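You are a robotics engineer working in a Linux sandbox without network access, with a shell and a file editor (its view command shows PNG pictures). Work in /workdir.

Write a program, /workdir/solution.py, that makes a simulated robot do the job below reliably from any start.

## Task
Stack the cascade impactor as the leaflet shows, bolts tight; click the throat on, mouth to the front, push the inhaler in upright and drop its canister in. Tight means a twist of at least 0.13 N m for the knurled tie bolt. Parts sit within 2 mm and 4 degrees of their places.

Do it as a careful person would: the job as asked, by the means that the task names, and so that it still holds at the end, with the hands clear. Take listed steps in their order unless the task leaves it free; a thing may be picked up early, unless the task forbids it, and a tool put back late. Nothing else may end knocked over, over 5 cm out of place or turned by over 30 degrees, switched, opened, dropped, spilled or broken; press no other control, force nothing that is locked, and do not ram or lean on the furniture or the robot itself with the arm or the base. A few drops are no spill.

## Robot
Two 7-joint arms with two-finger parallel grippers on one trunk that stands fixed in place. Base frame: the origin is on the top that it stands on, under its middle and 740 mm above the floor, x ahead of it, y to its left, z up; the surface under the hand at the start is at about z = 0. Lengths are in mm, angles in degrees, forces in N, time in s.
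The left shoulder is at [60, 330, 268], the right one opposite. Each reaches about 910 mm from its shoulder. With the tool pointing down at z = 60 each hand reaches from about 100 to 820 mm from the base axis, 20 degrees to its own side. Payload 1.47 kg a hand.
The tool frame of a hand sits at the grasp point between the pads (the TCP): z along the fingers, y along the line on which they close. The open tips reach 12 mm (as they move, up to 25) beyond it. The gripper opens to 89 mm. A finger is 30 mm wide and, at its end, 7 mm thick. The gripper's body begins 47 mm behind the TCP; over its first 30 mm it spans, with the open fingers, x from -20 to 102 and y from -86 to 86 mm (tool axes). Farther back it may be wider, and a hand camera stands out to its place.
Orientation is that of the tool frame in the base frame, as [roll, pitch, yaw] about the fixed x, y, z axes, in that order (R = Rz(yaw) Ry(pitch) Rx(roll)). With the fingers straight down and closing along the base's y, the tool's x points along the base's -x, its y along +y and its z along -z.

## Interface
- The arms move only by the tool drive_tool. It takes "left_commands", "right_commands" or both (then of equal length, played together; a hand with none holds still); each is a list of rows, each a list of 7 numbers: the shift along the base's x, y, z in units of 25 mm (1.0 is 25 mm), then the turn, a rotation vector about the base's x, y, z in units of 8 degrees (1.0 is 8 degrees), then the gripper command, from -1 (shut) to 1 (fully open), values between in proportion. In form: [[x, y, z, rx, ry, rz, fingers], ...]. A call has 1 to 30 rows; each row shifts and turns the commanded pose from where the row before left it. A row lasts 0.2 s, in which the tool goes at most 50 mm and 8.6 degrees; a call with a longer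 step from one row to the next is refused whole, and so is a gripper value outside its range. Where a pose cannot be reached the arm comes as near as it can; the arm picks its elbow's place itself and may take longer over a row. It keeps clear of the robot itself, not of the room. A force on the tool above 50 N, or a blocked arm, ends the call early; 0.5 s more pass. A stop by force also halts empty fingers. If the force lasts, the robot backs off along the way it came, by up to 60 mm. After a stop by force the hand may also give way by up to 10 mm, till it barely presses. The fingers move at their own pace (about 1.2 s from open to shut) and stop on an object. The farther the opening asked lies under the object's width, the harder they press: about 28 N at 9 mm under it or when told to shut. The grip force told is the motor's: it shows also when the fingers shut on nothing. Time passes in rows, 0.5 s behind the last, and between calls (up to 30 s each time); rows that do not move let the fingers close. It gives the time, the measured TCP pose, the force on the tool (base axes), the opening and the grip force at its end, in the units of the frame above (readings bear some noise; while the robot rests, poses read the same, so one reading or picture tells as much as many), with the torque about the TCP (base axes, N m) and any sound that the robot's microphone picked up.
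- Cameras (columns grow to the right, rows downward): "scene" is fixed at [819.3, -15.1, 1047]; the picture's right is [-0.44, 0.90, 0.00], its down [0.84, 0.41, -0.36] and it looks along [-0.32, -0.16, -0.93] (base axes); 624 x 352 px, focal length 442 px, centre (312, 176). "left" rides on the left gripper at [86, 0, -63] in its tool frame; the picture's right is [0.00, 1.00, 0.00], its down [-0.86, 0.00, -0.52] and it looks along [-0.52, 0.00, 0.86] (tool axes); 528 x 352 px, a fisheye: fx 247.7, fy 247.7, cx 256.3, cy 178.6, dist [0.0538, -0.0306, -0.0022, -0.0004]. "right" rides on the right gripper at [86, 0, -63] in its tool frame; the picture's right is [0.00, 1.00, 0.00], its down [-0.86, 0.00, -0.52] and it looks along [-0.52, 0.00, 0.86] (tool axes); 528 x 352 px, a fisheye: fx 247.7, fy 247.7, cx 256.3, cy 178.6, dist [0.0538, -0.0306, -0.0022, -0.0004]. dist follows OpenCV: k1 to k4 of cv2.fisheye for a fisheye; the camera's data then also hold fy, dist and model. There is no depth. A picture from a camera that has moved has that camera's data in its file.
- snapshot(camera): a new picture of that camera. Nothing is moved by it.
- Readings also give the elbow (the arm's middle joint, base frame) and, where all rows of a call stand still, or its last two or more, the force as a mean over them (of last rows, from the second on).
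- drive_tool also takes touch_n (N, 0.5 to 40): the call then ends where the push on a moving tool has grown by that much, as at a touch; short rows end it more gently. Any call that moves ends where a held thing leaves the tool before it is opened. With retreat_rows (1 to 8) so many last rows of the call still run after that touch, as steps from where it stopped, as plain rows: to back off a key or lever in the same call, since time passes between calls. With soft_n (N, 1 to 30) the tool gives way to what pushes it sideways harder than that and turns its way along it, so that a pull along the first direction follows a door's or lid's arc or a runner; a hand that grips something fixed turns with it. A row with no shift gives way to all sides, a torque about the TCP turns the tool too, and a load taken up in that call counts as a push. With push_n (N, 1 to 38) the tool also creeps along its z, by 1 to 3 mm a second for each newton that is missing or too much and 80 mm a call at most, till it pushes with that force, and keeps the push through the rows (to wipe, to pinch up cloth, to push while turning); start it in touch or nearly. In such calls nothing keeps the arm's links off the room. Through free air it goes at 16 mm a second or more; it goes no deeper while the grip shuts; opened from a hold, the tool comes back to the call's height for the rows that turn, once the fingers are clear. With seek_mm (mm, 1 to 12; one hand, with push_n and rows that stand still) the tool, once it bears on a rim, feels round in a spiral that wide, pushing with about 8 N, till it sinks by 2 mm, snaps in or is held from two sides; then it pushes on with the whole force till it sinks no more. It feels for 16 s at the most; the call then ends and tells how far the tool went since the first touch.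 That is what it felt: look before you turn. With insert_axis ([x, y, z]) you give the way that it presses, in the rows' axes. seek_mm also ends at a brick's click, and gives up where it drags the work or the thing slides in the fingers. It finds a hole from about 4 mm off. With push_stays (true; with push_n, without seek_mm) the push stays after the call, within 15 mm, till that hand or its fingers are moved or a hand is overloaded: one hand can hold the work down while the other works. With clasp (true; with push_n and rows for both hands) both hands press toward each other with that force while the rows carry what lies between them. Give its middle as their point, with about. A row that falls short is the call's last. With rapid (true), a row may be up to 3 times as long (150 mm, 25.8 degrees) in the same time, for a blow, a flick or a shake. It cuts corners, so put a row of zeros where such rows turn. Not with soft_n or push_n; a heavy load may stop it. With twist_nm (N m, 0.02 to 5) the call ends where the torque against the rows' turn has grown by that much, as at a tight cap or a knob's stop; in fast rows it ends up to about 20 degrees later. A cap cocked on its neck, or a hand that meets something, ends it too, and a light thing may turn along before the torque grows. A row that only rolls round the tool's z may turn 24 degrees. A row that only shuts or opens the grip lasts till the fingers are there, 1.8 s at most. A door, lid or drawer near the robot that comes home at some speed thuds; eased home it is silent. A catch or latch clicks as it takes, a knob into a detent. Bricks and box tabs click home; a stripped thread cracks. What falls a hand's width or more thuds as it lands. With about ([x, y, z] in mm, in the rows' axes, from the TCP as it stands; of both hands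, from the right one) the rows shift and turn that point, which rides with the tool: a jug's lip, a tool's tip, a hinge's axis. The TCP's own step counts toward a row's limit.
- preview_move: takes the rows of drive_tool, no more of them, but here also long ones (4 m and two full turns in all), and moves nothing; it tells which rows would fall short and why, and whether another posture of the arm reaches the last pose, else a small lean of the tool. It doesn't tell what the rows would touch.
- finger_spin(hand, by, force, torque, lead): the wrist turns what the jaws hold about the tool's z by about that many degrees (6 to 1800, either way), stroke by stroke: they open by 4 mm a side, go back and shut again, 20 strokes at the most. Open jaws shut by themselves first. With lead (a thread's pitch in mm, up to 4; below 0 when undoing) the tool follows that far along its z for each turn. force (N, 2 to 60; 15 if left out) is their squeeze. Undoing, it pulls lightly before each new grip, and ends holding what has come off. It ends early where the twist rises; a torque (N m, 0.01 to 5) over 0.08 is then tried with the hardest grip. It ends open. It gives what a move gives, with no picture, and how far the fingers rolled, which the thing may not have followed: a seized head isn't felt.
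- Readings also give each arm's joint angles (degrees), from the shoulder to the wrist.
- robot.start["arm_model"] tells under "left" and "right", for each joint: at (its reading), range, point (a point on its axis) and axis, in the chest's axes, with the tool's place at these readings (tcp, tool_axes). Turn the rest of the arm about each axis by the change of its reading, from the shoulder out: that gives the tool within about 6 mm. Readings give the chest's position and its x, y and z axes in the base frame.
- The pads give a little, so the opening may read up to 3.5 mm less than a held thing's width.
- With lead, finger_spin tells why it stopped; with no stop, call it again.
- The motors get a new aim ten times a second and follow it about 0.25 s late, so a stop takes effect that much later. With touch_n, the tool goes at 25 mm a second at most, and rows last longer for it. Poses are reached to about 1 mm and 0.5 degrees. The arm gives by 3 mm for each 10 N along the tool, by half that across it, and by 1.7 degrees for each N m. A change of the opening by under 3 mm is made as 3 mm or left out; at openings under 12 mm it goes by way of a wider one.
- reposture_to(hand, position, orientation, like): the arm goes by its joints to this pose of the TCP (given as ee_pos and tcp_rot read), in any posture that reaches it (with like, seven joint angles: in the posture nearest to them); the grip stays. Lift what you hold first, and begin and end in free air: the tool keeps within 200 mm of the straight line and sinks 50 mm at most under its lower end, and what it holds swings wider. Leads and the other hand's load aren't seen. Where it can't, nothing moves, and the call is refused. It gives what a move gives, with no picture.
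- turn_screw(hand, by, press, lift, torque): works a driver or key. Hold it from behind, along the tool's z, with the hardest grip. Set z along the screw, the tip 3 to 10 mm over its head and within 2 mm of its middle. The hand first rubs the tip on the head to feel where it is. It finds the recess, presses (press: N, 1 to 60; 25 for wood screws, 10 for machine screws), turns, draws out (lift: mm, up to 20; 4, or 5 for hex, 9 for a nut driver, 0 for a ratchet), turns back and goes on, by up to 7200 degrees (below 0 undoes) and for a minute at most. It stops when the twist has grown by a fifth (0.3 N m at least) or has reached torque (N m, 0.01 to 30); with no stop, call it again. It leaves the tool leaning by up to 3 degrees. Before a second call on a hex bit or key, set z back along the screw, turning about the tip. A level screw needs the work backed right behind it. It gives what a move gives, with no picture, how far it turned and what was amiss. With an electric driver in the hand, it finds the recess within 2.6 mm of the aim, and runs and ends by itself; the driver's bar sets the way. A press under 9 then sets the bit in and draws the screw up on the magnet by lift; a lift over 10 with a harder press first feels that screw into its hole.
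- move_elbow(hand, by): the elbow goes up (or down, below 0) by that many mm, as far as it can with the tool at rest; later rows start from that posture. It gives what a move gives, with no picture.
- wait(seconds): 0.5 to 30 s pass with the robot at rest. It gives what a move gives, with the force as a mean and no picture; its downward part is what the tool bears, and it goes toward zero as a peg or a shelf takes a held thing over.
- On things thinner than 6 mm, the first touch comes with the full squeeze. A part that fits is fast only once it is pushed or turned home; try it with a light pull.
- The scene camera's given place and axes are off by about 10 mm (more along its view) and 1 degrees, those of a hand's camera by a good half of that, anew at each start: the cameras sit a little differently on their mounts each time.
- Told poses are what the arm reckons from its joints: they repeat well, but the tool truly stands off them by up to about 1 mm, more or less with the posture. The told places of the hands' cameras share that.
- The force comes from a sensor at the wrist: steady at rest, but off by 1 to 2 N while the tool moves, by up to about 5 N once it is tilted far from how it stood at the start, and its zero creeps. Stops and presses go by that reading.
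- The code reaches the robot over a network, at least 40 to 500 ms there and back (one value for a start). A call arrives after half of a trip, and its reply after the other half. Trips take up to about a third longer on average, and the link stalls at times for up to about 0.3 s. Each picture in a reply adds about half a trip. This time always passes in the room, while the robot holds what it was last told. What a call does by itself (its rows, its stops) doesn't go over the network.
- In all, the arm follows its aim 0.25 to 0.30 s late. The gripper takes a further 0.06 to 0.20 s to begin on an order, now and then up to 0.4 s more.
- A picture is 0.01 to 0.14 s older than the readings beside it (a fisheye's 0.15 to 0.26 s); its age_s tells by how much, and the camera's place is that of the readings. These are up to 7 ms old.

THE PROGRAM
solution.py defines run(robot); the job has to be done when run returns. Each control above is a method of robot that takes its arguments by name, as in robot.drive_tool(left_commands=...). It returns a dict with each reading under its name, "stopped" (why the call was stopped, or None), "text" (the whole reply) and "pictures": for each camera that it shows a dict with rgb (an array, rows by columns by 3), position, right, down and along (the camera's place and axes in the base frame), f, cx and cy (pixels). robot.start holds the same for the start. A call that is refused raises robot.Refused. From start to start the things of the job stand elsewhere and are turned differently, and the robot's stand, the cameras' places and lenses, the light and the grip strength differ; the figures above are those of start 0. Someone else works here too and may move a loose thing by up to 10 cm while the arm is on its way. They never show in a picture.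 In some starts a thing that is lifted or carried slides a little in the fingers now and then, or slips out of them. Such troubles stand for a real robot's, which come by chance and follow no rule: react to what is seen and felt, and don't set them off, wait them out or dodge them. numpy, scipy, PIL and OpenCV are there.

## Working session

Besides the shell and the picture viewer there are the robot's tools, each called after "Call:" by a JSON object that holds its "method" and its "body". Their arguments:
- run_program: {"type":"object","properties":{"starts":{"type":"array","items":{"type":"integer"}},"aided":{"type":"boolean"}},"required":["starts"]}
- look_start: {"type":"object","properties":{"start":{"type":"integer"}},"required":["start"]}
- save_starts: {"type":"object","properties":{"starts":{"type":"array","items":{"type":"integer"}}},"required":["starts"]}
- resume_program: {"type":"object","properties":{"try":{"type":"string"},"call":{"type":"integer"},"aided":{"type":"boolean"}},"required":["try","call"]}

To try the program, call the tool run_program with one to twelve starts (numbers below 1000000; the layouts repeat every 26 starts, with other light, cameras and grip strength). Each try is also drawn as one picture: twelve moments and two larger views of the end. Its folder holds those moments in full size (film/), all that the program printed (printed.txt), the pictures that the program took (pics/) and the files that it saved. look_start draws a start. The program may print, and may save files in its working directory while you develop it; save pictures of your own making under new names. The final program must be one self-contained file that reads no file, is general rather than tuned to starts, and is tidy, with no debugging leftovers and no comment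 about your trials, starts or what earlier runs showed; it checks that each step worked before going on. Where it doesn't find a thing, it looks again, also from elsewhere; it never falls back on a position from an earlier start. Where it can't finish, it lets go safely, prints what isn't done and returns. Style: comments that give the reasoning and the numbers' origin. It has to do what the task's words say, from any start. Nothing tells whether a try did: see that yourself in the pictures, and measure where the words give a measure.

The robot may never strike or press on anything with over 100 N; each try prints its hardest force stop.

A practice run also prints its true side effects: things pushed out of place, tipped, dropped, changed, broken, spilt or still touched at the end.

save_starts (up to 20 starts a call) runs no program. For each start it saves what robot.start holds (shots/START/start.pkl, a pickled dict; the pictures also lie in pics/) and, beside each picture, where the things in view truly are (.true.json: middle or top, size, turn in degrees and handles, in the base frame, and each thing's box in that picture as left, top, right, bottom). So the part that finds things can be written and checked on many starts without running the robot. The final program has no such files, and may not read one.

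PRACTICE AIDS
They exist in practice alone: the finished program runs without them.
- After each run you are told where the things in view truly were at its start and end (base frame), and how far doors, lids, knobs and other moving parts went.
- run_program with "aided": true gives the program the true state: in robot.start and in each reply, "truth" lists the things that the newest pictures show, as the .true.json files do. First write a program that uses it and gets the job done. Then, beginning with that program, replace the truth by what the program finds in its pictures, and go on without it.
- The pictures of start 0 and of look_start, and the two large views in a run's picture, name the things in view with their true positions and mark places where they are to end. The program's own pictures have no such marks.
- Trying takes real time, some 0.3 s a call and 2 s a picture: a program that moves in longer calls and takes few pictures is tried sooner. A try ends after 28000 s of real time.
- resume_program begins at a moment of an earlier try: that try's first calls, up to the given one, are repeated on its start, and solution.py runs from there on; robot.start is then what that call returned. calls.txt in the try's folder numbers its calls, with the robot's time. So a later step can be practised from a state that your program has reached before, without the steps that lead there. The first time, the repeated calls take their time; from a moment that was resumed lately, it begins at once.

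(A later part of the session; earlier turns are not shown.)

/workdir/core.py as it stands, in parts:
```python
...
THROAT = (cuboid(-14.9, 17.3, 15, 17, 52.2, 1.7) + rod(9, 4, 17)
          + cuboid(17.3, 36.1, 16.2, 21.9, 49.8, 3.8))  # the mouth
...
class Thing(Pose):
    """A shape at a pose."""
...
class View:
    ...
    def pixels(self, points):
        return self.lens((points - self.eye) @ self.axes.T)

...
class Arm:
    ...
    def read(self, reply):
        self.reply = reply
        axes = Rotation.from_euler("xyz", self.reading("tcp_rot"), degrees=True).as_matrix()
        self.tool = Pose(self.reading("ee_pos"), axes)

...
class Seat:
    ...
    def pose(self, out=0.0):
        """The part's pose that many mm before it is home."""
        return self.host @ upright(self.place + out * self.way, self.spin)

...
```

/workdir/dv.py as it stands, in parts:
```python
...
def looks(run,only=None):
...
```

View /workdir/v/b.png

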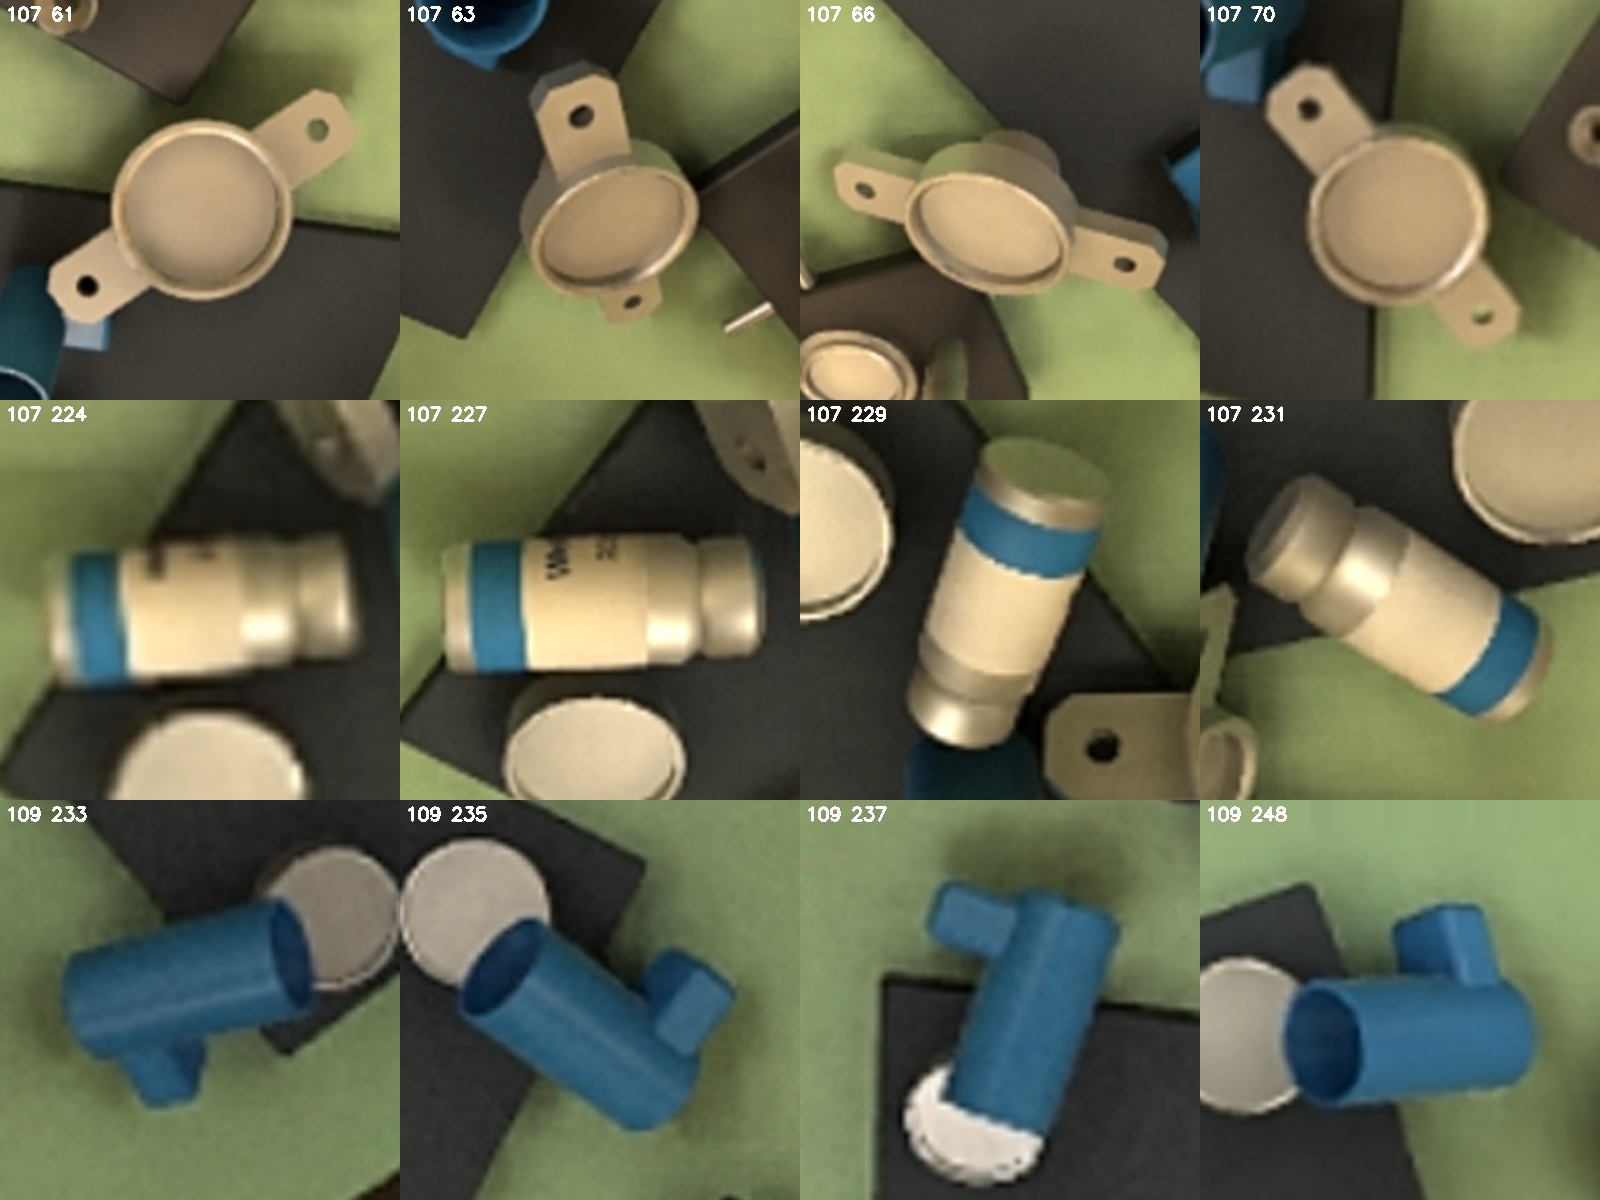

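View /workdir/v/c.png

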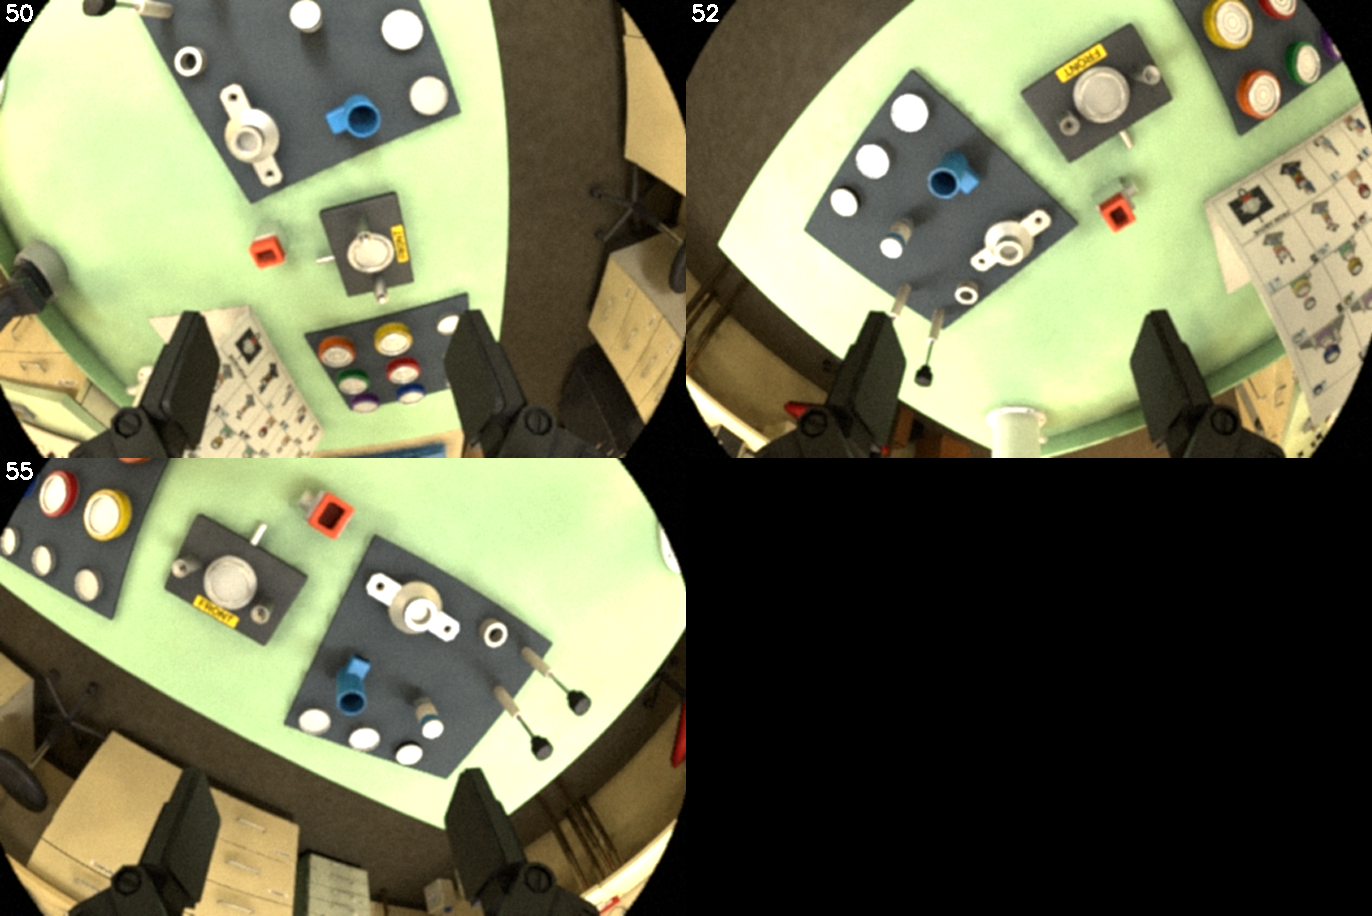

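View /workdir/v/a.png

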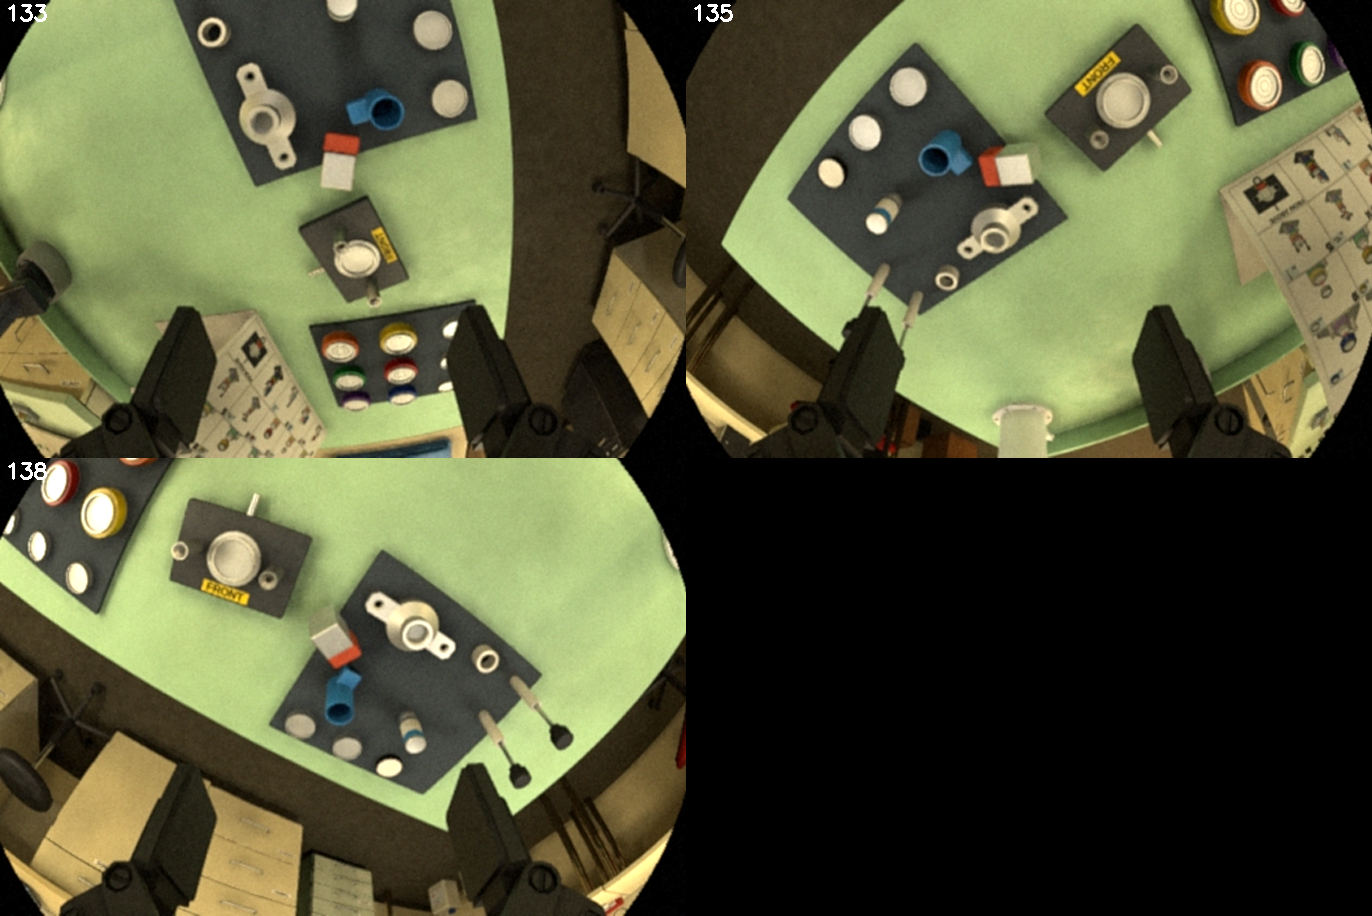

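```bash
cd /workdir; python3 - <<'EOF'
exec(open('dv.py').read())
def tri(vs,px):
    A=np.zeros((3,3)); b=np.zeros(3)
    from scipy.optimize import least_squares
    return least_squares(lambda p:np.concatenate([v.pixels(p)-q for v,q in zip(vs,px)]),[450,0,20.]).x
L=looks('036_start108',[50,52,55]); print(tri(L.values(),np.array([(266,252),(1117-686,212),(331,516-458)])/1.3))
L=looks('036_start111',[133,135,138]); print(tri(L.values(),np.array([(340,165),(1008-686,168),(335,638-458)])/1.3))
v=looks('035_start108',[105])[105]; t=Thing(THROAT,v.pose['throat']); print(t.middle,t.axes)
EOF
```

```text
[420.75 -47.16  44.68]
[513.24  21.35  37.25]
[300.  130.   25.5] [[ 0.    0.5   0.87]
 [-0.    0.87 -0.5 ]
 [-1.    0.    0.  ]]
```

```bash
cd /workdir; ls; wc -l src/*; cat build.sh
```

```text
build.sh
core.py
dev.py
dv.py
exp1.py
exp2.py
exp3.py
exp4.py
fitdev.py
harvest.py
lg.py
lib0.py
m1.py
m2.py
m3.py
m4.py
m5.py
main.py
pics
pv.py
replay.py
rp.py
runs
shots
solution.py
src
st.py
start0
t1.py
t10.py
t11.py
t12.py
t13.py
t14.py
t15.py
t16.py
t17.py
t18.py
t19.py
t2.py
t20.py
t21.py
t22.py
t23.py
t24.py
t25.py
t26.py
t27.py
t28.py
t29.py
t3.py
t30.py
t31.py
t32.py
t33.py
t34.py
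t35.py
t36.py
t37.py
t38.py
t39.py
t4.py
t40.py
t41.py
t42.py
t43.py
t44.py
t45.py
t46.py
t5.py
t6.py
t7.py
t8.py
t9.py
tr.sh
v
v1.pkl
v2.pkl
v3.pkl
v5.pkl
vt.py
xb.sh
  157 src/a_geometry.py
  249 src/b_shapes.py
  153 src/c_view.py
  186 src/d_find.py
  168 src/e_arm.py
  155 src/f_parts.py
  246 src/g_bench.py
  306 src/h_handling.py
  272 src/i_job.py
 1892 total
#!/bin/bash
# build.sh [RUN N]: core.py (with dev lines), solution.py (dev harness, resuming at the step that begins at call N); build.sh final: the clean program
cd /workdir; cat src/[a-y]_*.py > core.py
if [ "$1" = final ]; then grep -v '#DEV' core.py > solution.py; else cat core.py dev.py > solution.py; [ -n "$1" ] && sed -i "s|^RESUME = None|RESUME = ('/workdir/runs/$1', $2)|" solution.py; fi; true
```

```bash
cd /workdir; cat src/a_* src/b_*
```

```text
import colorsys
import contextlib
import functools
import itertools
import math
import time
from typing import NamedTuple

import cv2
import numpy as np
from scipy.ndimage import maximum_filter1d
from scipy.spatial.transform import Rotation

UP = np.array([0.0, 0.0, 1.0])


class Trouble(Exception):
    """A step did not work, and trying again has not helped."""


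class Lost(Exception):
    """The part has left the fingers."""


class Slid(Exception):
    """How the part lies in the fingers is no longer known well enough."""


# ---------------------------------------------------------------------------
# Geometry (mm and degrees, in the base frame unless said otherwise)
# ---------------------------------------------------------------------------

def turn(vector):
    """The rotation matrix of a rotation vector."""
    return Rotation.from_rotvec(np.radians(vector)).as_matrix()


def turn_between(before, after):
    """The rotation vector that takes one orientation to another."""
    return np.degrees(Rotation.from_matrix(after @ before.T).as_rotvec())


def heading(yaw):
    return np.array([math.cos(math.radians(yaw)), math.sin(math.radians(yaw)), 0.0])


def bearing(vector):
    return math.degrees(math.atan2(vector[1], vector[0]))


def wrap(angle, period=360):
    return (angle + period / 2) % period - period / 2


def length(vector):
    return float(np.linalg.norm(vector))


def apart(a, b):
    """The distance of two places as seen from above."""
    return math.hypot(a[0] - b[0], a[1] - b[1])


def at_height(place, z):
    return np.array([place[0], place[1], z], float)


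def lattice(box, spacing):
    """Points spread through a box that is given by its three spans."""
    lines = [np.linspace(a, b, 1 + math.ceil(abs(b - a) / spacing)) for a, b in box]
    return np.stack(np.meshgrid(*lines), -1).reshape(-1, 3)


class Pose:
    def __init__(self, place, axes):
        self.place, self.axes = np.array(place, float), np.array(axes, float)

    @property
    def yaw(self):
        return bearing(self.axes[:, 1]) - 90

    @property
    def tilt(self):
        return math.degrees(math.acos(np.clip(self.axes[2, 2], -1, 1)))

    def point(self, own):
        """Points of this pose's own frame, in the base frame."""
        return self.place + np.asarray(own, float) @ self.axes.T

    def own(self, point):
        return (point - self.place) @ self.axes

    def shifted(self, way):
        return Pose(self.place + way, self.axes)

    def __matmul__(self, inner):
        """A pose that is given in this one's frame, in the base frame."""
        return Pose(self.point(inner.place), self.axes @ inner.axes)

    @property
    def inverse(self):
        return Pose(self.own(np.zeros(3)), self.axes.T)

    def put(self, pose):
        self.place, self.axes = pose.place.copy(), pose.axes.copy()


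def upright(place, yaw=0.0):
    return Pose(place, turn(yaw * UP))


# ---------------------------------------------------------------------------
# The gripper
# ---------------------------------------------------------------------------

FULL_OPENING = 88.8
# The camera's side of the hand stands out, so it leans much farther the other way.
LEAST_LEAN, MOST_LEAN = -40, 70


def attitude(yaw, lean=0.0):
    """The tool's orientation. At yaw 0 the fingers close along y and the camera rides on the
    -x side. A lean tips the wrist away from the camera's side, about the closing line."""
    return turn(yaw * UP) @ turn([0, lean, 0]) @ np.diag([-1.0, 1.0, -1.0])


def lean_of(axes):
    return math.degrees(math.atan2(axes[2, 0], -axes[2, 2]))


def tip_reach(opening):
    """How far the fingertips stand beyond the TCP: the fingers swing on an arc (measured)."""
    return float(np.interp(opening, [0, 10, 20, 28, 36, 54, 70, 89],
                           [24.4, 25.0, 25.2, 25.1, 24.4, 22.1, 18.7, 12.3]))


def finger_boxes(opening):
    """The blade, rib, knuckle and link of each finger, as spans along the tool's axes."""
    tip, inner = tip_reach(opening), opening / 2
    boxes = []
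    for side in (-1, 1):
        boxes += [((-15, 15), (side * inner, side * (inner + 8)), (tip - 40, tip + 1)),
                  ((-9, 9), (side * inner, side * (inner + 16)), (tip - 40, tip - 8)),
                  ((-17, 17), (side * inner, side * (inner + 22)), (-50, tip - 31)),
                  ((-17, 17), (side * inner, side * 78), (-77, tip - 52))]
    return boxes


@functools.cache
def hand_hull(opening):
    """Points that fill the hand, in the tool's frame; its back was measured in scene pictures."""
    front = [((-20, 20), (-60, 60), (-77, -47)), ((20, 102), (-20, 20), (-90, -47))]  # and camera
    back = [((-42, 42), (-60, 60), (-150, -77)), ((-48, 48), (-70, 70), (-210, -150))]
    wrist = ((-95, 95), (-95, 95), (-290, -210))
    return np.vstack([lattice(box, 10) for box in finger_boxes(opening)] + [lattice(wrist, 32)]
                     + [lattice(box, 15) for box in front] + [lattice(box, 22) for box in back])


# ---------------------------------------------------------------------------
# Shapes: the edges that a camera sees of a thing, and the solids that hide edges
# ---------------------------------------------------------------------------

class Shape:
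    """In the thing's own frame: z up from its foot, x to its front."""

    def __init__(self, edges=(), walls=(), rods=(), blocks=()):
        self.edges = np.reshape(edges, (-1, 9))    # a point on an edge, its direction, its rounding
        self.walls = np.reshape(walls, (-1, 4))    # y, z0, z1, r: outlines of upright cylinders
        self.rods = np.reshape(rods, (-1, 5))      # y, z0, z1, r0, r1: frustums, hollow if r < 0
        self.blocks = np.reshape(blocks, (-1, 6))  # x0, x1, y0, y1, z0, z1: solid boxes

    def __add__(self, other):
        return Shape(np.vstack([self.edges, other.edges]), np.vstack([self.walls, other.walls]),
                     np.vstack([self.rods, other.rods]), np.vstack([self.blocks, other.blocks]))

    def moved(self, y=0.0, z=0.0):
        return Shape(self.edges + [0, y, z, *np.zeros(6)], self.walls + [y, z, z, 0],
                     self.rods + [y, z, z, 0, 0], self.blocks + [0, 0, y, y, z, z])

    def on_both_sides(self, y):
        return self.moved(y) + self.moved(-y)

    def hides(self, points, eye):
        """Which points have one of the solids between them and the eye."""
        rays = eye - points
        rays /= np.linalg.norm(rays, axis=1, keepdims=True)
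        steps = np.r_[0.4, 1:12, 12:150:2.5]
        x, y, z = (points[:, None] + rays[:, None] * steps[:, None]).T
        inside = np.zeros(x.shape, bool)
        skin = 0.25  # an edge is not hidden by the solid that it lies on
        for middle, z0, z1, r0, r1 in self.rods:
            radius = r0 + (r1 - r0) * (z - z0) / (z1 - z0) - skin
            within = (z > z0) & (z < z1 - skin) & (x * x + (y - middle) ** 2 < radius ** 2)
            inside = inside | within if r0 > 0 else inside & ~within
        for x0, x1, y0, y1, z0, z1 in self.blocks:
            inside |= ((x > x0 + skin) & (x < x1 - skin) & (y > y0 + skin) & (y < y1 - skin)
                       & (z > z0) & (z < z1 - skin))
        return inside.any(axis=0)

    @property
    def top(self):
        return max([*self.rods[:, 2], *self.blocks[:, 5]])

    @property
    def body(self):
        return Shape(rods=self.rods, blocks=self.blocks)

    def solids(self):
        """The corners of each solid."""
        circle = np.array([heading(angle) for angle in range(0, 360, 15)])
        return ([np.vstack([r0 * circle + [0, y, z0], r1 * circle + [0, y, z1]])
                 for y, z0, z1, r0, r1 in self.rods]
                + [np.array([*itertools.product(*box.reshape(3, 2))]) for box in self.blocks])

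    def corners(self):
        return np.vstack(self.solids)

    def middle(self):
        return (self.corners.min(axis=0) + self.corners.max(axis=0)) / 2

    @property
    def radius(self):
        return np.linalg.norm(self.corners - self.middle, axis=1).max()

    def seen_from(self, eye, sharp=False):
        """The edges that are in plain sight from there; if sharp, all rounded ones among them."""
        edges = [self.edges]
        for y, z0, z1, r in self.walls:
            way = eye - [0, y, 0]
            spread = math.degrees(math.acos(r / max(r, apart(way, (0, 0)))))
            for side in (-spread, spread):
                foot = [0, y, 0] + r * heading(bearing(way) + side)
                edges.append(line(foot + z0 * UP, foot + z1 * UP).edges)
        points, directions, roundings = np.hsplit(np.vstack(edges), 3)
        if sharp:
            return points - 0.3 * roundings, directions
        # A rounded edge shows only as an outline, where the line of sight grazes it.
        radii = np.linalg.norm(roundings, axis=1) / math.sqrt(2)
        across = np.cross(directions, eye - points)
        across /= np.linalg.norm(across, axis=1, keepdims=True)
        bulges = np.sum(across * roundings, axis=1)
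        shown = (np.abs(bulges) >= 0.9 * radii) & ~self.hides(points, eye)
        points = points - roundings + across * np.copysign(radii, bulges)[:, None]
        return points[shown], directions[shown]


def line(start, end, spacing=3.0):
    start, way = np.array(start, float), np.subtract(end, start)
    shares = np.linspace(0.1, 0.9, max(3, round(length(way) / spacing)))
    return Shape([[*(start + share * way), *(way / length(way)), 0, 0, 0] for share in shares])


def outline(corners, spacing=3.0):
    return sum((line(a, b, spacing) for a, b in zip(corners, corners[1:] + corners[:1])), Shape())


def ring(r, z):
    angles = np.linspace(0, 360, max(16, round(1.8 * r)), endpoint=False)
    return Shape([[*(r * heading(a) + z * UP), *heading(a + 90), 0, 0, 0] for a in angles])


def rod(r, z0, z1, top_r=None):
    return Shape(rods=[0, z0, z1, r, top_r or r])


def post(r, z0, z1):
    """A rod whose sides show against what lies behind it."""
    return rod(r, z0, z1) + Shape(walls=[0, z0, z1, r])


def hollow(r, z0, z1):
    return rod(-r, z0, z1)


def rectangle(x0, x1, half, z, spacing=3.0):
    return outline([(x0, -half, z), (x1, -half, z), (x1, half, z), (x0, half, z)], spacing)


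def block(x0, x1, half, z0, z1):
    return Shape(blocks=[x0, x1, -half, half, z0, z1])


def cuboid(x0, x1, half, z0, z1, radius):
    """A box with rounded edges. A rounding leads from the middle of the curve to the corner."""
    uprights = (line((x, y, z0), (x, y, z1), 2) for x in (x0, x1) for y in (-half, half))
    shape = sum(uprights, block(x0, x1, half, z0, z1) + rectangle(x0, x1, half, z0, 2)
                + rectangle(x0, x1, half, z1, 2))
    points, directions, roundings = np.hsplit(shape.edges, 3)
    roundings += radius * np.sign(points - [(x0 + x1) / 2, 0, (z0 + z1) / 2]) * (directions == 0)
    return shape


def slab(depth, width, top, spacing):
    """A dark plate lying on the table."""
    sides = (-depth / 2, depth / 2, width / 2)
    return block(*sides, -1, top) + rectangle(*sides, top, spacing) + rectangle(*sides, 0, spacing)


# The sizes below were measured on the parts, in calibrated close views and with the gripper.
BOARD_TOP = 8.0
POST_Y = 43.0      # the two posts of the base, and the cone's ears over them
FIRST_LEVEL = 20.0  # the ring on the base, where the stack begins
STAGE_RISE = 18.0  # what each stage adds to the stack

BOARD = slab(248, 253, BOARD_TOP, 10)  # one is 248 mm wide, the other 258
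BASE = (slab(90, 130, 14, 5) + rectangle(30.3, 42.8, 25.5, 14)  # the plate and its yellow label
        + ring(27.2, 19.6) + rod(27, 0, FIRST_LEVEL)
        + (ring(8, 52) + post(8, 14, 52)).on_both_sides(POST_Y))
FILTER = ring(16.9, 11.2) + ring(18, 0) + post(18, 0, 11)
CUP = ring(18.4, 12) + ring(18, 0) + post(18, 0, 12) + hollow(16.7, 8.6, 12) + ring(16.7, 8.6)
STAGE = (ring(27.1, 3.3) + ring(27.1, 17.8) + post(27, 0, 18)  # the coloured band
         + ring(22.8, 18) + ring(22.8, 21.3) + rod(22.8, 0, 21.3)  # the spigot
         + ring(27.2, 0) + ring(24.8, 0) + hollow(24.8, 0, 15.7) + ring(24.8, 15.4))  # underneath
EARS = sum((line((x, y * 26, z), (x, y * 50, z)) for x in (-11.5, 11.5) for y in (-1, 1)
            for z in (6, 14)), block(-11.5, 11.5, 54.6, 6, 14))
CONE = (ring(27.2, 0) + ring(27.2, 14) + rod(27, 0, 14) + rod(27, 13.7, 22.5, 15)
        + ring(15, 22.5) + post(15, 22.5, 36.4) + ring(15, 36.4) + ring(11.2, 36.4)  # the neck
        + EARS + line((-7, 0, 14), (7, 0, 14)).on_both_sides(54.6)
        + ring(4.5, 14).on_both_sides(POST_Y))
BOLT_HEAD = ring(10.6, 120.2) + ring(10.6, 106) + post(10.6, 106, 120.2)
BOLT = BOLT_HEAD + post(2.7, 0, 100)
SLEEVE = ring(7.3, 57) + post(7.3, 0, 57)  # what a bolt stands in on its board
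THROAT = (cuboid(-14.9, 17.3, 15, 17, 52.2, 1.7) + rod(9, 4, 17)
          + cuboid(17.3, 36.1, 16.2, 21.9, 49.8, 3.8))  # the mouth
SOCKET = rod(13.5, 0, 17)  # what the throat stands in on its board
MOUTHPIECE = cuboid(-30.2, 0, 10.6, 4.7, 20.2, 3.2) + outline(  # and its black opening
    [(-30.2, -7.9, 6.8), (-30.2, 7.9, 6.8), (-30.2, 7.9, 16.6), (-30.2, -7.9, 16.6)], 2)
INHALER_RIM = ring(14.5, 56.2) + ring(12.4, 56.2) + post(14.5, 32, 56.2)
INHALER = INHALER_RIM + ring(14.5, 0) + post(14.5, 0, 32) + MOUTHPIECE
CANISTER = (ring(10.2, 0) + rod(10.2, 0, 8) + post(11.7, 8, 54.2) + ring(11.7, 54.2)
            + ring(11.7, 42.6))  # the label's blue band
LEAFLET = sum((block(-200, -step, 212, 0, 1.73 * (step + 14)) for step in range(0, 154, 14)),
              Shape())  # it leans back from its foot, at 60 degrees
TRUNK = rod(56, 0, 40) + rod(45, 0, 130) + rod(22, 0, 900)  # the robot's own


class Thing(Pose):
    """A shape at a pose."""

    def __init__(self, shape, pose):
        super().__init__(pose.place, pose.axes)
        self.shape = shape

    @property
    def middle(self):
        return self.point(self.shape.middle)

    @property
    def corners(self):
        return self.point(self.shape.corners)

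    @property
    def top(self):
        return self.corners[:, 2].max()

    def edges_for(self, view, screens=()):
        """The points and directions of the edges that this view should show."""
        points, directions = self.shape.seen_from(self.own(view.eye))
        points, directions = self.point(points), directions @ self.axes.T
        shown = view.shows(points)
        for screen in screens:
            shown[shown] = ~screen.shape.hides(screen.own(points[shown]), screen.own(view.eye))
        return points[shown], directions[shown]


class Relief:
    """How high some things stand over each square millimetre round the robot."""

    HALF = 1200

    def __init__(self, things):
        solids = [thing.point(corners) for thing in things for corners in thing.shape.solids]
        self.outlines = sorted(((corners[:, 2].max(), cv2.convexHull(self.cells(corners)))
                                for corners in solids), key=lambda outline: outline[0])
        self.maps = {}

    def cells(self, points):
        return np.int32(points[..., :2] + self.HALF + 0.5)

    def heights(self, points, margin=0):
        """The greatest height within that margin of each point."""
        if margin not in self.maps:
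            self.maps[margin] = np.zeros((2 * self.HALF, 2 * self.HALF), np.float32)
            for top, corners in self.outlines:
                cv2.fillConvexPoly(self.maps[margin], corners, top)
                cv2.polylines(self.maps[margin], [corners], True, top, 2 * margin + 1)
        cells = self.cells(points)
        return self.maps[margin][cells[..., 1], cells[..., 0]]

    def headroom(self, points, margin=0):
        """How far the points could come straight down."""
        return float(np.min(points[:, 2] - self.heights(points, margin)))

    def crowding(self, points):
        """A cost for points that come down close by things, and a great one for each that hits."""
        cost = 0
        for margin, toll in ((7, 2), (5, 7), (3, 16), (1, 39)):
            points = points[points[:, 2] < self.heights(points, margin) + 1]
            if not len(points):
                return cost
            cost += toll
        return cost + 150 * np.sum(points[:, 2] < self.heights(points) + 1)
```

```bash
cd /workdir; cat src/c_* src/d_*
```

```text
# ---------------------------------------------------------------------------
# Pictures, and fitting shapes to them
# ---------------------------------------------------------------------------

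class View:
    """A picture with its camera. The views of a hand share that hand's mount correction:
    a shift and a turn in the camera's own axes."""

    def __init__(self, picture, mount=None):
        self.rgb = picture["rgb"].astype(np.float32)
        self.tone = np.sqrt(self.rgb + 4)  # evens out the grain between dark and bright
        smooth = cv2.blur(self.tone, (1, 3))
        self.grain = np.median(np.linalg.norm(np.diff(smooth, axis=1), axis=2))
        self.told_eye = np.array(picture["position"], float)
        self.told_axes = np.array([picture[key] for key in ("right", "down", "along")], float)
        self.focal = np.array([picture["f"], picture.get("fy", picture["f"])])
        self.centre = np.array([picture["cx"], picture["cy"]])
        self.dist = picture.get("dist")
        self.mount = np.zeros(6) if mount is None else mount
        self.clear = np.zeros(self.rgb.shape[:2], np.uint8)
        self.clear[4:-4, 4:-4] = 1

    @property
    def eye(self):
        return self.told_eye + self.mount[:3] @ self.told_axes

    @property
    def axes(self):
        return turn(self.mount[3:]).T @ self.told_axes

    def lens(self, rays):
        """Pixels of rays that are given in the camera's axes."""
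        if self.dist is None:
            scale = 1 / np.maximum(rays[..., 2], 1e-6)
        else:
            off = np.maximum(np.hypot(rays[..., 0], rays[..., 1]), 1e-9)
            angle = np.minimum(np.arctan2(off, rays[..., 2]), 1.5)
            scale = angle * np.polyval([*self.dist[::-1], 1], angle * angle) / off
        return self.centre + self.focal * rays[..., :2] * scale[..., None]

    def pixels(self, points):
        return self.lens((points - self.eye) @ self.axes.T)

    def mask_gripper(self, tool, opening):
        """Leaves out the lens's dark rim and what the fingers cover."""
        rows, columns = np.indices(self.clear.shape)
        self.clear[np.hypot(columns - self.centre[0], rows - self.centre[1]) > 250] = 0
        for box in finger_boxes(opening):
            pixels = self.pixels(tool.point(lattice(box, 15)))
            cv2.fillConvexPoly(self.clear, cv2.convexHull(np.int32(pixels)), 0)

    def sample(self, image, pixels, method=cv2.INTER_LINEAR):
        grid = np.float32(pixels if pixels.ndim == 3 else pixels[None])
        if not grid.size:
            return np.zeros(pixels.shape[:-1] + image.shape[2:], image.dtype)
        values = cv2.remap(image, grid, None, method)
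        return values if pixels.ndim == 3 else values[0]

    def shows(self, points):
        return self.sample(self.clear, self.pixels(points), cv2.INTER_NEAREST) > 0

    def colours(self, points):
        """The colours at those of the points that are in the picture."""
        return self.sample(self.rgb, self.pixels(points[self.shows(points)]))

    def edge_offsets(self, pixels, normals, reach):
        """How far along each normal the likeliest edge lies, in pixels; NaN where none does."""
        steps = np.arange(-reach - 1.5, reach + 1.6, 0.25)
        across = pixels[:, None] + normals[:, None] * steps[:, None]
        along = (normals[:, ::-1] * [-1, 1])[:, None]
        profile = sum(self.sample(self.tone, across + k * along, cv2.INTER_CUBIC)
                      for k in (-1, 0, 1)) / 3
        slope = np.linalg.norm(profile[:, 4:] - profile[:, :-4], axis=2)
        before, here, after, steps = slope[:, :-2], slope[:, 1:-1], slope[:, 2:], steps[3:-3]
        peak = (here >= before) & (here > after) & (here > 0.1 + 2.5 * self.grain)
        merit = peak * np.sqrt(here) * np.exp(-(steps / reach) ** 2)
        best = np.arange(len(pixels)), merit.argmax(axis=1)
        bend = np.minimum(before[best] - 2 * here[best] + after[best], -1e-6)
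        offsets = steps[best[1]] + 0.125 * (before[best] - after[best]) / bend
        return np.where(merit[best] > 0, offsets, np.nan)

    def misses(self, thing, reach, screens=()):
        """For each shown edge point of a thing: the point, how far the picture's edge lies from
        it in pixels, and by how many pixels it would go that way per mm of motion."""
        points, directions = thing.edges_for(self, screens)
        pixels = self.pixels(points)
        motion = np.stack([self.pixels(points + 0.1 * axis) - pixels for axis in np.eye(3)], 2) * 10
        along = np.einsum("npk,nk->np", motion, directions)
        normals = along[:, ::-1] * [-1, 1] / (np.linalg.norm(along, axis=1, keepdims=True) + 1e-9)
        # The shapes are good to half a millimetre; from close by, that counts as one pixel.
        unit = max(1, 0.5 * self.focal[0] / length(thing.point(thing.shape.top * UP) - self.eye))
        return (points, self.edge_offsets(pixels, normals, reach * unit) / unit,
                np.einsum("npk,np->nk", motion, normals) / unit)


# Freedoms of a fit: rows of a shift (mm) and a turn (degrees) about the thing's place.
SLIDE = np.eye(6)[[0, 1]]
SLIDE_AND_TURN = np.eye(6)[[0, 1, 5]]
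SHIFT = np.eye(6)[[0, 1, 2]]
FREE = np.eye(6)
MOUNT_DOUBT = np.array([6, 6, 6, 0.6, 0.6, 0.6])  # how far a hand's camera sits off its told place


def fit(views, thing, freedoms, reaches=(6, 4, 2, 1.5), screens=()):
    """Moves a thing till its edges lie on the pictures' edges. Returns how well they then do."""
    fit_together([(views, thing)], freedoms, reaches, screens)
    return agreement(views, thing, screens)


def fit_together(scenes, freedoms, reaches, screens=(), mount=None):
    """Fits several things, each to its own views; a mount, if given, is corrected along with
    them. Each round looks for edges within the next reach (pixels) and solves with weights that
    let stray edges count for little."""
    starts = 6 + len(freedoms) * np.arange(len(scenes) + 1)
    for reach in reaches:
        rows, wanted = [], []
        if mount is not None:  # what the pictures leave open stays as the robot tells it
            rows.append(np.eye(6, starts[-1]) * reach / MOUNT_DOUBT[:, None])
            wanted.append(-mount * reach / MOUNT_DOUBT)
        for (views, thing), start in zip(scenes, starts):
            for view in views:
                points, offsets, pull = view.misses(thing, reach, screens)
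                row = np.zeros((len(points), starts[-1]))
                twist = np.radians(np.cross(points - thing.place, pull))
                row[:, start:start + len(freedoms)] = np.hstack([pull, twist]) @ freedoms.T
                if mount is not None:
                    row[:, :3] = -pull @ view.axes.T
                    row[:, 3:6] = -np.radians(np.cross(points - view.eye, pull)) @ view.axes.T
                rows.append(row[np.isfinite(offsets)])
                wanted.append(offsets[np.isfinite(offsets)])
        rows, wanted, step = np.vstack(rows), np.concatenate(wanted), np.zeros(starts[-1])
        for _ in range(12):
            weighted = rows.T / (1 + ((wanted - rows @ step) / (0.25 * reach)) ** 2)
            step = np.linalg.solve(weighted @ rows + 0.1 * np.eye(len(step)), weighted @ wanted)
        if mount is not None:
            mount += step[:6]
        for (_, thing), start in zip(scenes, starts):
            motion = step[start:start + len(freedoms)] @ freedoms
            thing.place = thing.place + motion[:3]
            thing.axes = turn(motion[3:]) @ thing.axes


def borne_out(views, thing, screens=()):
    """For each shown edge point of a thing, whether its picture has an edge within a pixel."""
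    return np.abs(np.concatenate([view.misses(thing, 1.5, screens)[1] for view in views])) < 1


def agreement(views, thing, screens=()):
    """The share of a thing's edges that the pictures bear out."""
    borne = borne_out(views, thing, screens)
    return borne.sum() / max(len(borne), 12)


# ---------------------------------------------------------------------------
# Finding things
# ---------------------------------------------------------------------------

class Map:
    """A square of the table as seen from above; rows run along y, columns along x."""

    def __init__(self, middle, radius, border, cell):
        span = np.arange(-radius - border, radius + border, cell)
        self.xy = np.stack(np.meshgrid(middle[0] + span, middle[1] + span), -1)
        self.cell, self.inside = cell, self.near(middle, radius)

    def near(self, place, radius):
        return np.linalg.norm(self.xy - place[:2], axis=2) < radius

    def paint(self, view, image, z):
        """A picture laid onto the level plane at z, and where it shows that plane."""
        pixels = view.pixels(np.dstack([self.xy, np.full(self.xy.shape[:2], z)]))
        return view.sample(image, pixels), np.float32(view.sample(view.clear, pixels) > 0)


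def mean_under(image, stencil):
    return cv2.filter2D(image, -1, np.float32(stencil / np.abs(stencil).sum()),
                        borderType=cv2.BORDER_CONSTANT)


class Ground(Map):
    """The colours round a place, by which the large things are found roughly: the boards and the
    base are dark, the base's label is yellow, and the leaflet is pale but not the table's hue."""

    def __init__(self, views, middle, radius):
        super().__init__(middle, radius, 240, 4)
        sums = seen = 0
        for view in views:
            rgb, shown = self.paint(view, view.rgb, BOARD_TOP)
            red, green, blue = cv2.split(rgb + 8)
            dimness = np.log(np.percentile(view.rgb[..., 1], 85) / green)
            pale = np.clip((0.7 - dimness) / 0.25, -1, 1)  # a board is a third as bright
            yellowness = np.minimum(red / 1.15, green) / blue * (red > green)
            redness = np.log(red / green)
            redness -= np.percentile(redness[pale * shown > 0.5], 15)
            paper = np.minimum((redness - 0.14) / 0.05, (1.1 - dimness) / 0.2)
            sums += shown * np.array([pale, np.clip(2 * (yellowness - 1.6), 0, 1),
                                      np.clip(paper, -1, 1)])
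            seen += shown
        self.pale, self.yellow, self.paper = sums / np.maximum(seen, 1)

    def rate(self, shape, ahead, aside):
        """How well a shape fits at each place, up to 1: the strips on either side of its outline
        are compared. `ahead` and `aside` are the places of a stencil's cells in its frame."""
        _, depth, _, width, _, _ = shape.blocks[0]
        if shape is LEAFLET:  # only its foot lies on the table
            outside = np.maximum(ahead, aside - width)
            return mean_under(self.paper, -np.sign(outside) * (outside < 24) * (ahead > -24))
        outside = np.maximum(np.abs(ahead) - depth, aside - width)
        scores = mean_under(self.pale, np.sign(outside) * (np.abs(outside) < 14))
        if shape is BASE:
            label = (np.abs(ahead - 36.5) < 6) & (aside < 25)
            return 0.7 * scores + 0.5 * mean_under(self.yellow, label)
        return scores

    def find(self, shape, others=()):
        """The likeliest place of a shape away from the others, as a thing, and its score."""
        allowed = np.all([self.inside] + [~self.near(other.place, 170) for other in others], axis=0)
        span = np.arange(-240, 241, self.cell)
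        x, y = np.meshgrid(span, span)
        found = []
        for yaw in range(-180, 180, 6) if shape is BASE else range(-69, 70, 3):
            cos, sin, _ = heading(yaw)
            scores = self.rate(shape, x * cos + y * sin, np.abs(y * cos - x * sin)) * allowed
            cell = np.unravel_index(scores.argmax(), scores.shape)
            found.append((Thing(shape, upright(at_height(self.xy[cell], 0), yaw)), scores[cell]))
        return max(found, key=lambda candidate: candidate[1])


def level_edges(shape, up):
    """Those edges of a shape that lie about level and show from most sides above it, when `up`
    is the upward direction in its frame."""
    points, directions = shape.seen_from(shape.middle + 320 * up, sharp=True)
    aside = np.linalg.svd([up])[2][1]
    eyes = [shape.middle + 320 * up + 130 * turn(angle * up) @ aside for angle in range(0, 360, 60)]
    hidden = np.mean([shape.hides(points, eye) for eye in eyes], axis=0)
    kept = (hidden < 0.4) & (np.abs(directions @ up) < 0.65)
    return points[kept], directions[kept]


class Area(Map):
    """Some views of a round stretch of the table, laid onto level planes at many heights. An edge
    lies at the same place in all the views on the plane of its own height only."""

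    def __init__(self, arm, views, middle, radius, cell):
        super().__init__(middle, radius, 72, cell)
        self.arm, self.views = arm, views
        self.levels = np.arange(-8, 300, 2 * cell)
        self.edges = np.zeros((len(self.levels), *self.inside.shape), np.complex64)
        self.painted = set()
        self.weights = 1  # what the edges at each place count for
        blurs = [0.4 * cell * view.focal[0] / length(middle - view.eye) for view in views]
        self.tones = [cv2.GaussianBlur(view.tone, (0, 0), blur) for view, blur in zip(views, blurs)]

    def paint_edges(self, level):
        """How the edges run on a plane, as a complex number of twice their normal's angle: near 1
        in size where all the views show the same clear edge."""
        field = seen = 0
        for view, tone in zip(self.views, self.tones):
            tone, shown = self.paint(view, tone, self.levels[level])
            tone = cv2.GaussianBlur(tone, (0, 0), 1 / self.cell)
            slope = np.gradient(tone, axis=1) + 1j * np.gradient(tone, axis=0)
            shown = cv2.erode(shown, np.ones((5, 5)))
            field += shown * np.sum(slope ** 2, 2) / (np.sum(np.abs(slope) ** 2, 2) + 0.08)
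            seen += shown
        self.edges[level] = self.weights * field / np.maximum(seen, 2)
        self.painted.add(level)

    def match(self, points, directions, cells):
        """The best of some cells for the origin of these edges, and their scores of up to 1. The
        edges are tried in three lots, and each lot weeds out most of the cells."""
        rises, rows, columns = np.int32(np.round(points[:, ::-1] / self.cell / [2, 1, 1])).T
        size = len(self.xy)
        levels = np.arange(cells.min() // size ** 2, cells.max() // size ** 2 + 1)
        levels = np.clip(np.add.outer(levels, np.unique(rises)), 0, len(self.levels) - 1)
        for level in set(levels.flat) - self.painted:
            self.paint_edges(level)
        steps = (rises * size + rows) * size + columns
        along = np.exp(-2j * np.arctan2(directions[:, 1], directions[:, 0]))
        weights, scores = np.complex64(-along / len(points)), 0
        for lot, kept in enumerate((len(cells) // 8 + 300, len(cells) // 64 + 300, 300)):
            lookups = cells[:, None] + steps[lot::3]
            scores = scores + (self.edges.take(lookups, mode="clip") @ weights[lot::3]).real
            best = np.argpartition(-scores, min(kept, len(cells) - 1))[:kept]
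            cells, scores = cells[best], scores[best]
        return cells, scores

    def sightings(self, kind, ups, allowed):
        """Poses of a part by its edges, the likeliest first. `ups` are the directions of its frame
        that may point up. `allowed` tells for each height and place whether it may have its foot
        there: the point under its middle, level with its lowest."""
        shape, cells, found = kind.shape, np.flatnonzero(allowed & self.inside), []
        for up in ups:
            foot = shape.middle + up * np.min((shape.corners - shape.middle) @ up)
            points, directions = level_edges(shape, up)
            sparse = slice(None, None, 1 + len(points) // (120 // self.cell))
            points, directions = points[sparse] - foot, directions[sparse]
            tipped = Rotation.align_vectors([UP], [up])[0].as_matrix()
            period = kind.period if abs(up[2]) > 0.999 else 360
            # From one yaw to the next, its far ends move by three cells.
            step = math.degrees(3 * self.cell / np.hypot(*(points @ tipped.T).T[:2]).max())
            for yaw in np.arange(0, period or 1, step):
                axes = turn(yaw * UP) @ tipped
                best, scores = self.match(points @ axes.T, directions @ axes.T, cells)
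                found += [(score, cell, axes, foot) for score, cell in zip(scores, best)
                          if score > 0.25]
        marks, taken = 30 * np.eye(3)[[0, 2] if kind.period else [2]], []
        for score, cell, axes, foot in sorted(found, key=lambda sighting: -sighting[0]):
            level, row, column = np.unravel_index(cell, self.edges.shape)
            place = at_height(self.xy[row, column], self.levels[level]) - axes @ foot
            thing = Thing(shape, Pose(place, axes))
            ends = thing.middle + np.vstack([marks, -marks]) @ axes.T
            if all(np.abs(ends - other).max() > 12 for other in taken):  # not the same again
                taken.append(ends)
                yield thing, score


def colours_on(views, thing, patch):
    """The colours of the pictures at those points of a patch that the thing doesn't hide."""
    points = patch.edges[:, :3]
    shown = [points[~thing.shape.hides(points, thing.own(view.eye))] for view in views]
    return np.vstack([view.colours(thing.point(own)) for view, own in zip(views, shown)])


# Hue, saturation and brightness as multiples of the boards' grey, which takes the light out of
# them; measured on the parts, in the darkest fifth of a patch.
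COLOURS = {"black": (35, 0.25, 0.42), "grey": (30, 0.2, 1.0), "pale": (30, 0.17, 3.0),
           "table": (77, 0.28, 2.9), "red": (5, 0.78, 1.6), "orange": (20, 0.8, 1.9),
           "yellow": (45, 0.77, 2.0), "green": (126, 0.55, 1.1), "teal": (201, 0.62, 1.4),
           "blue": (225, 0.58, 1.3), "purple": (282, 0.49, 1.1)}


def colour_name(rgb):
    def spot(hue, saturation, value):
        return saturation * heading(hue) + 0.25 * math.log(value + 0.01) * UP

    hue, saturation, value = colorsys.rgb_to_hsv(*rgb)
    seen = spot(360 * hue, saturation, value)
    return min(COLOURS, key=lambda name: length(spot(*COLOURS[name]) - seen))
```

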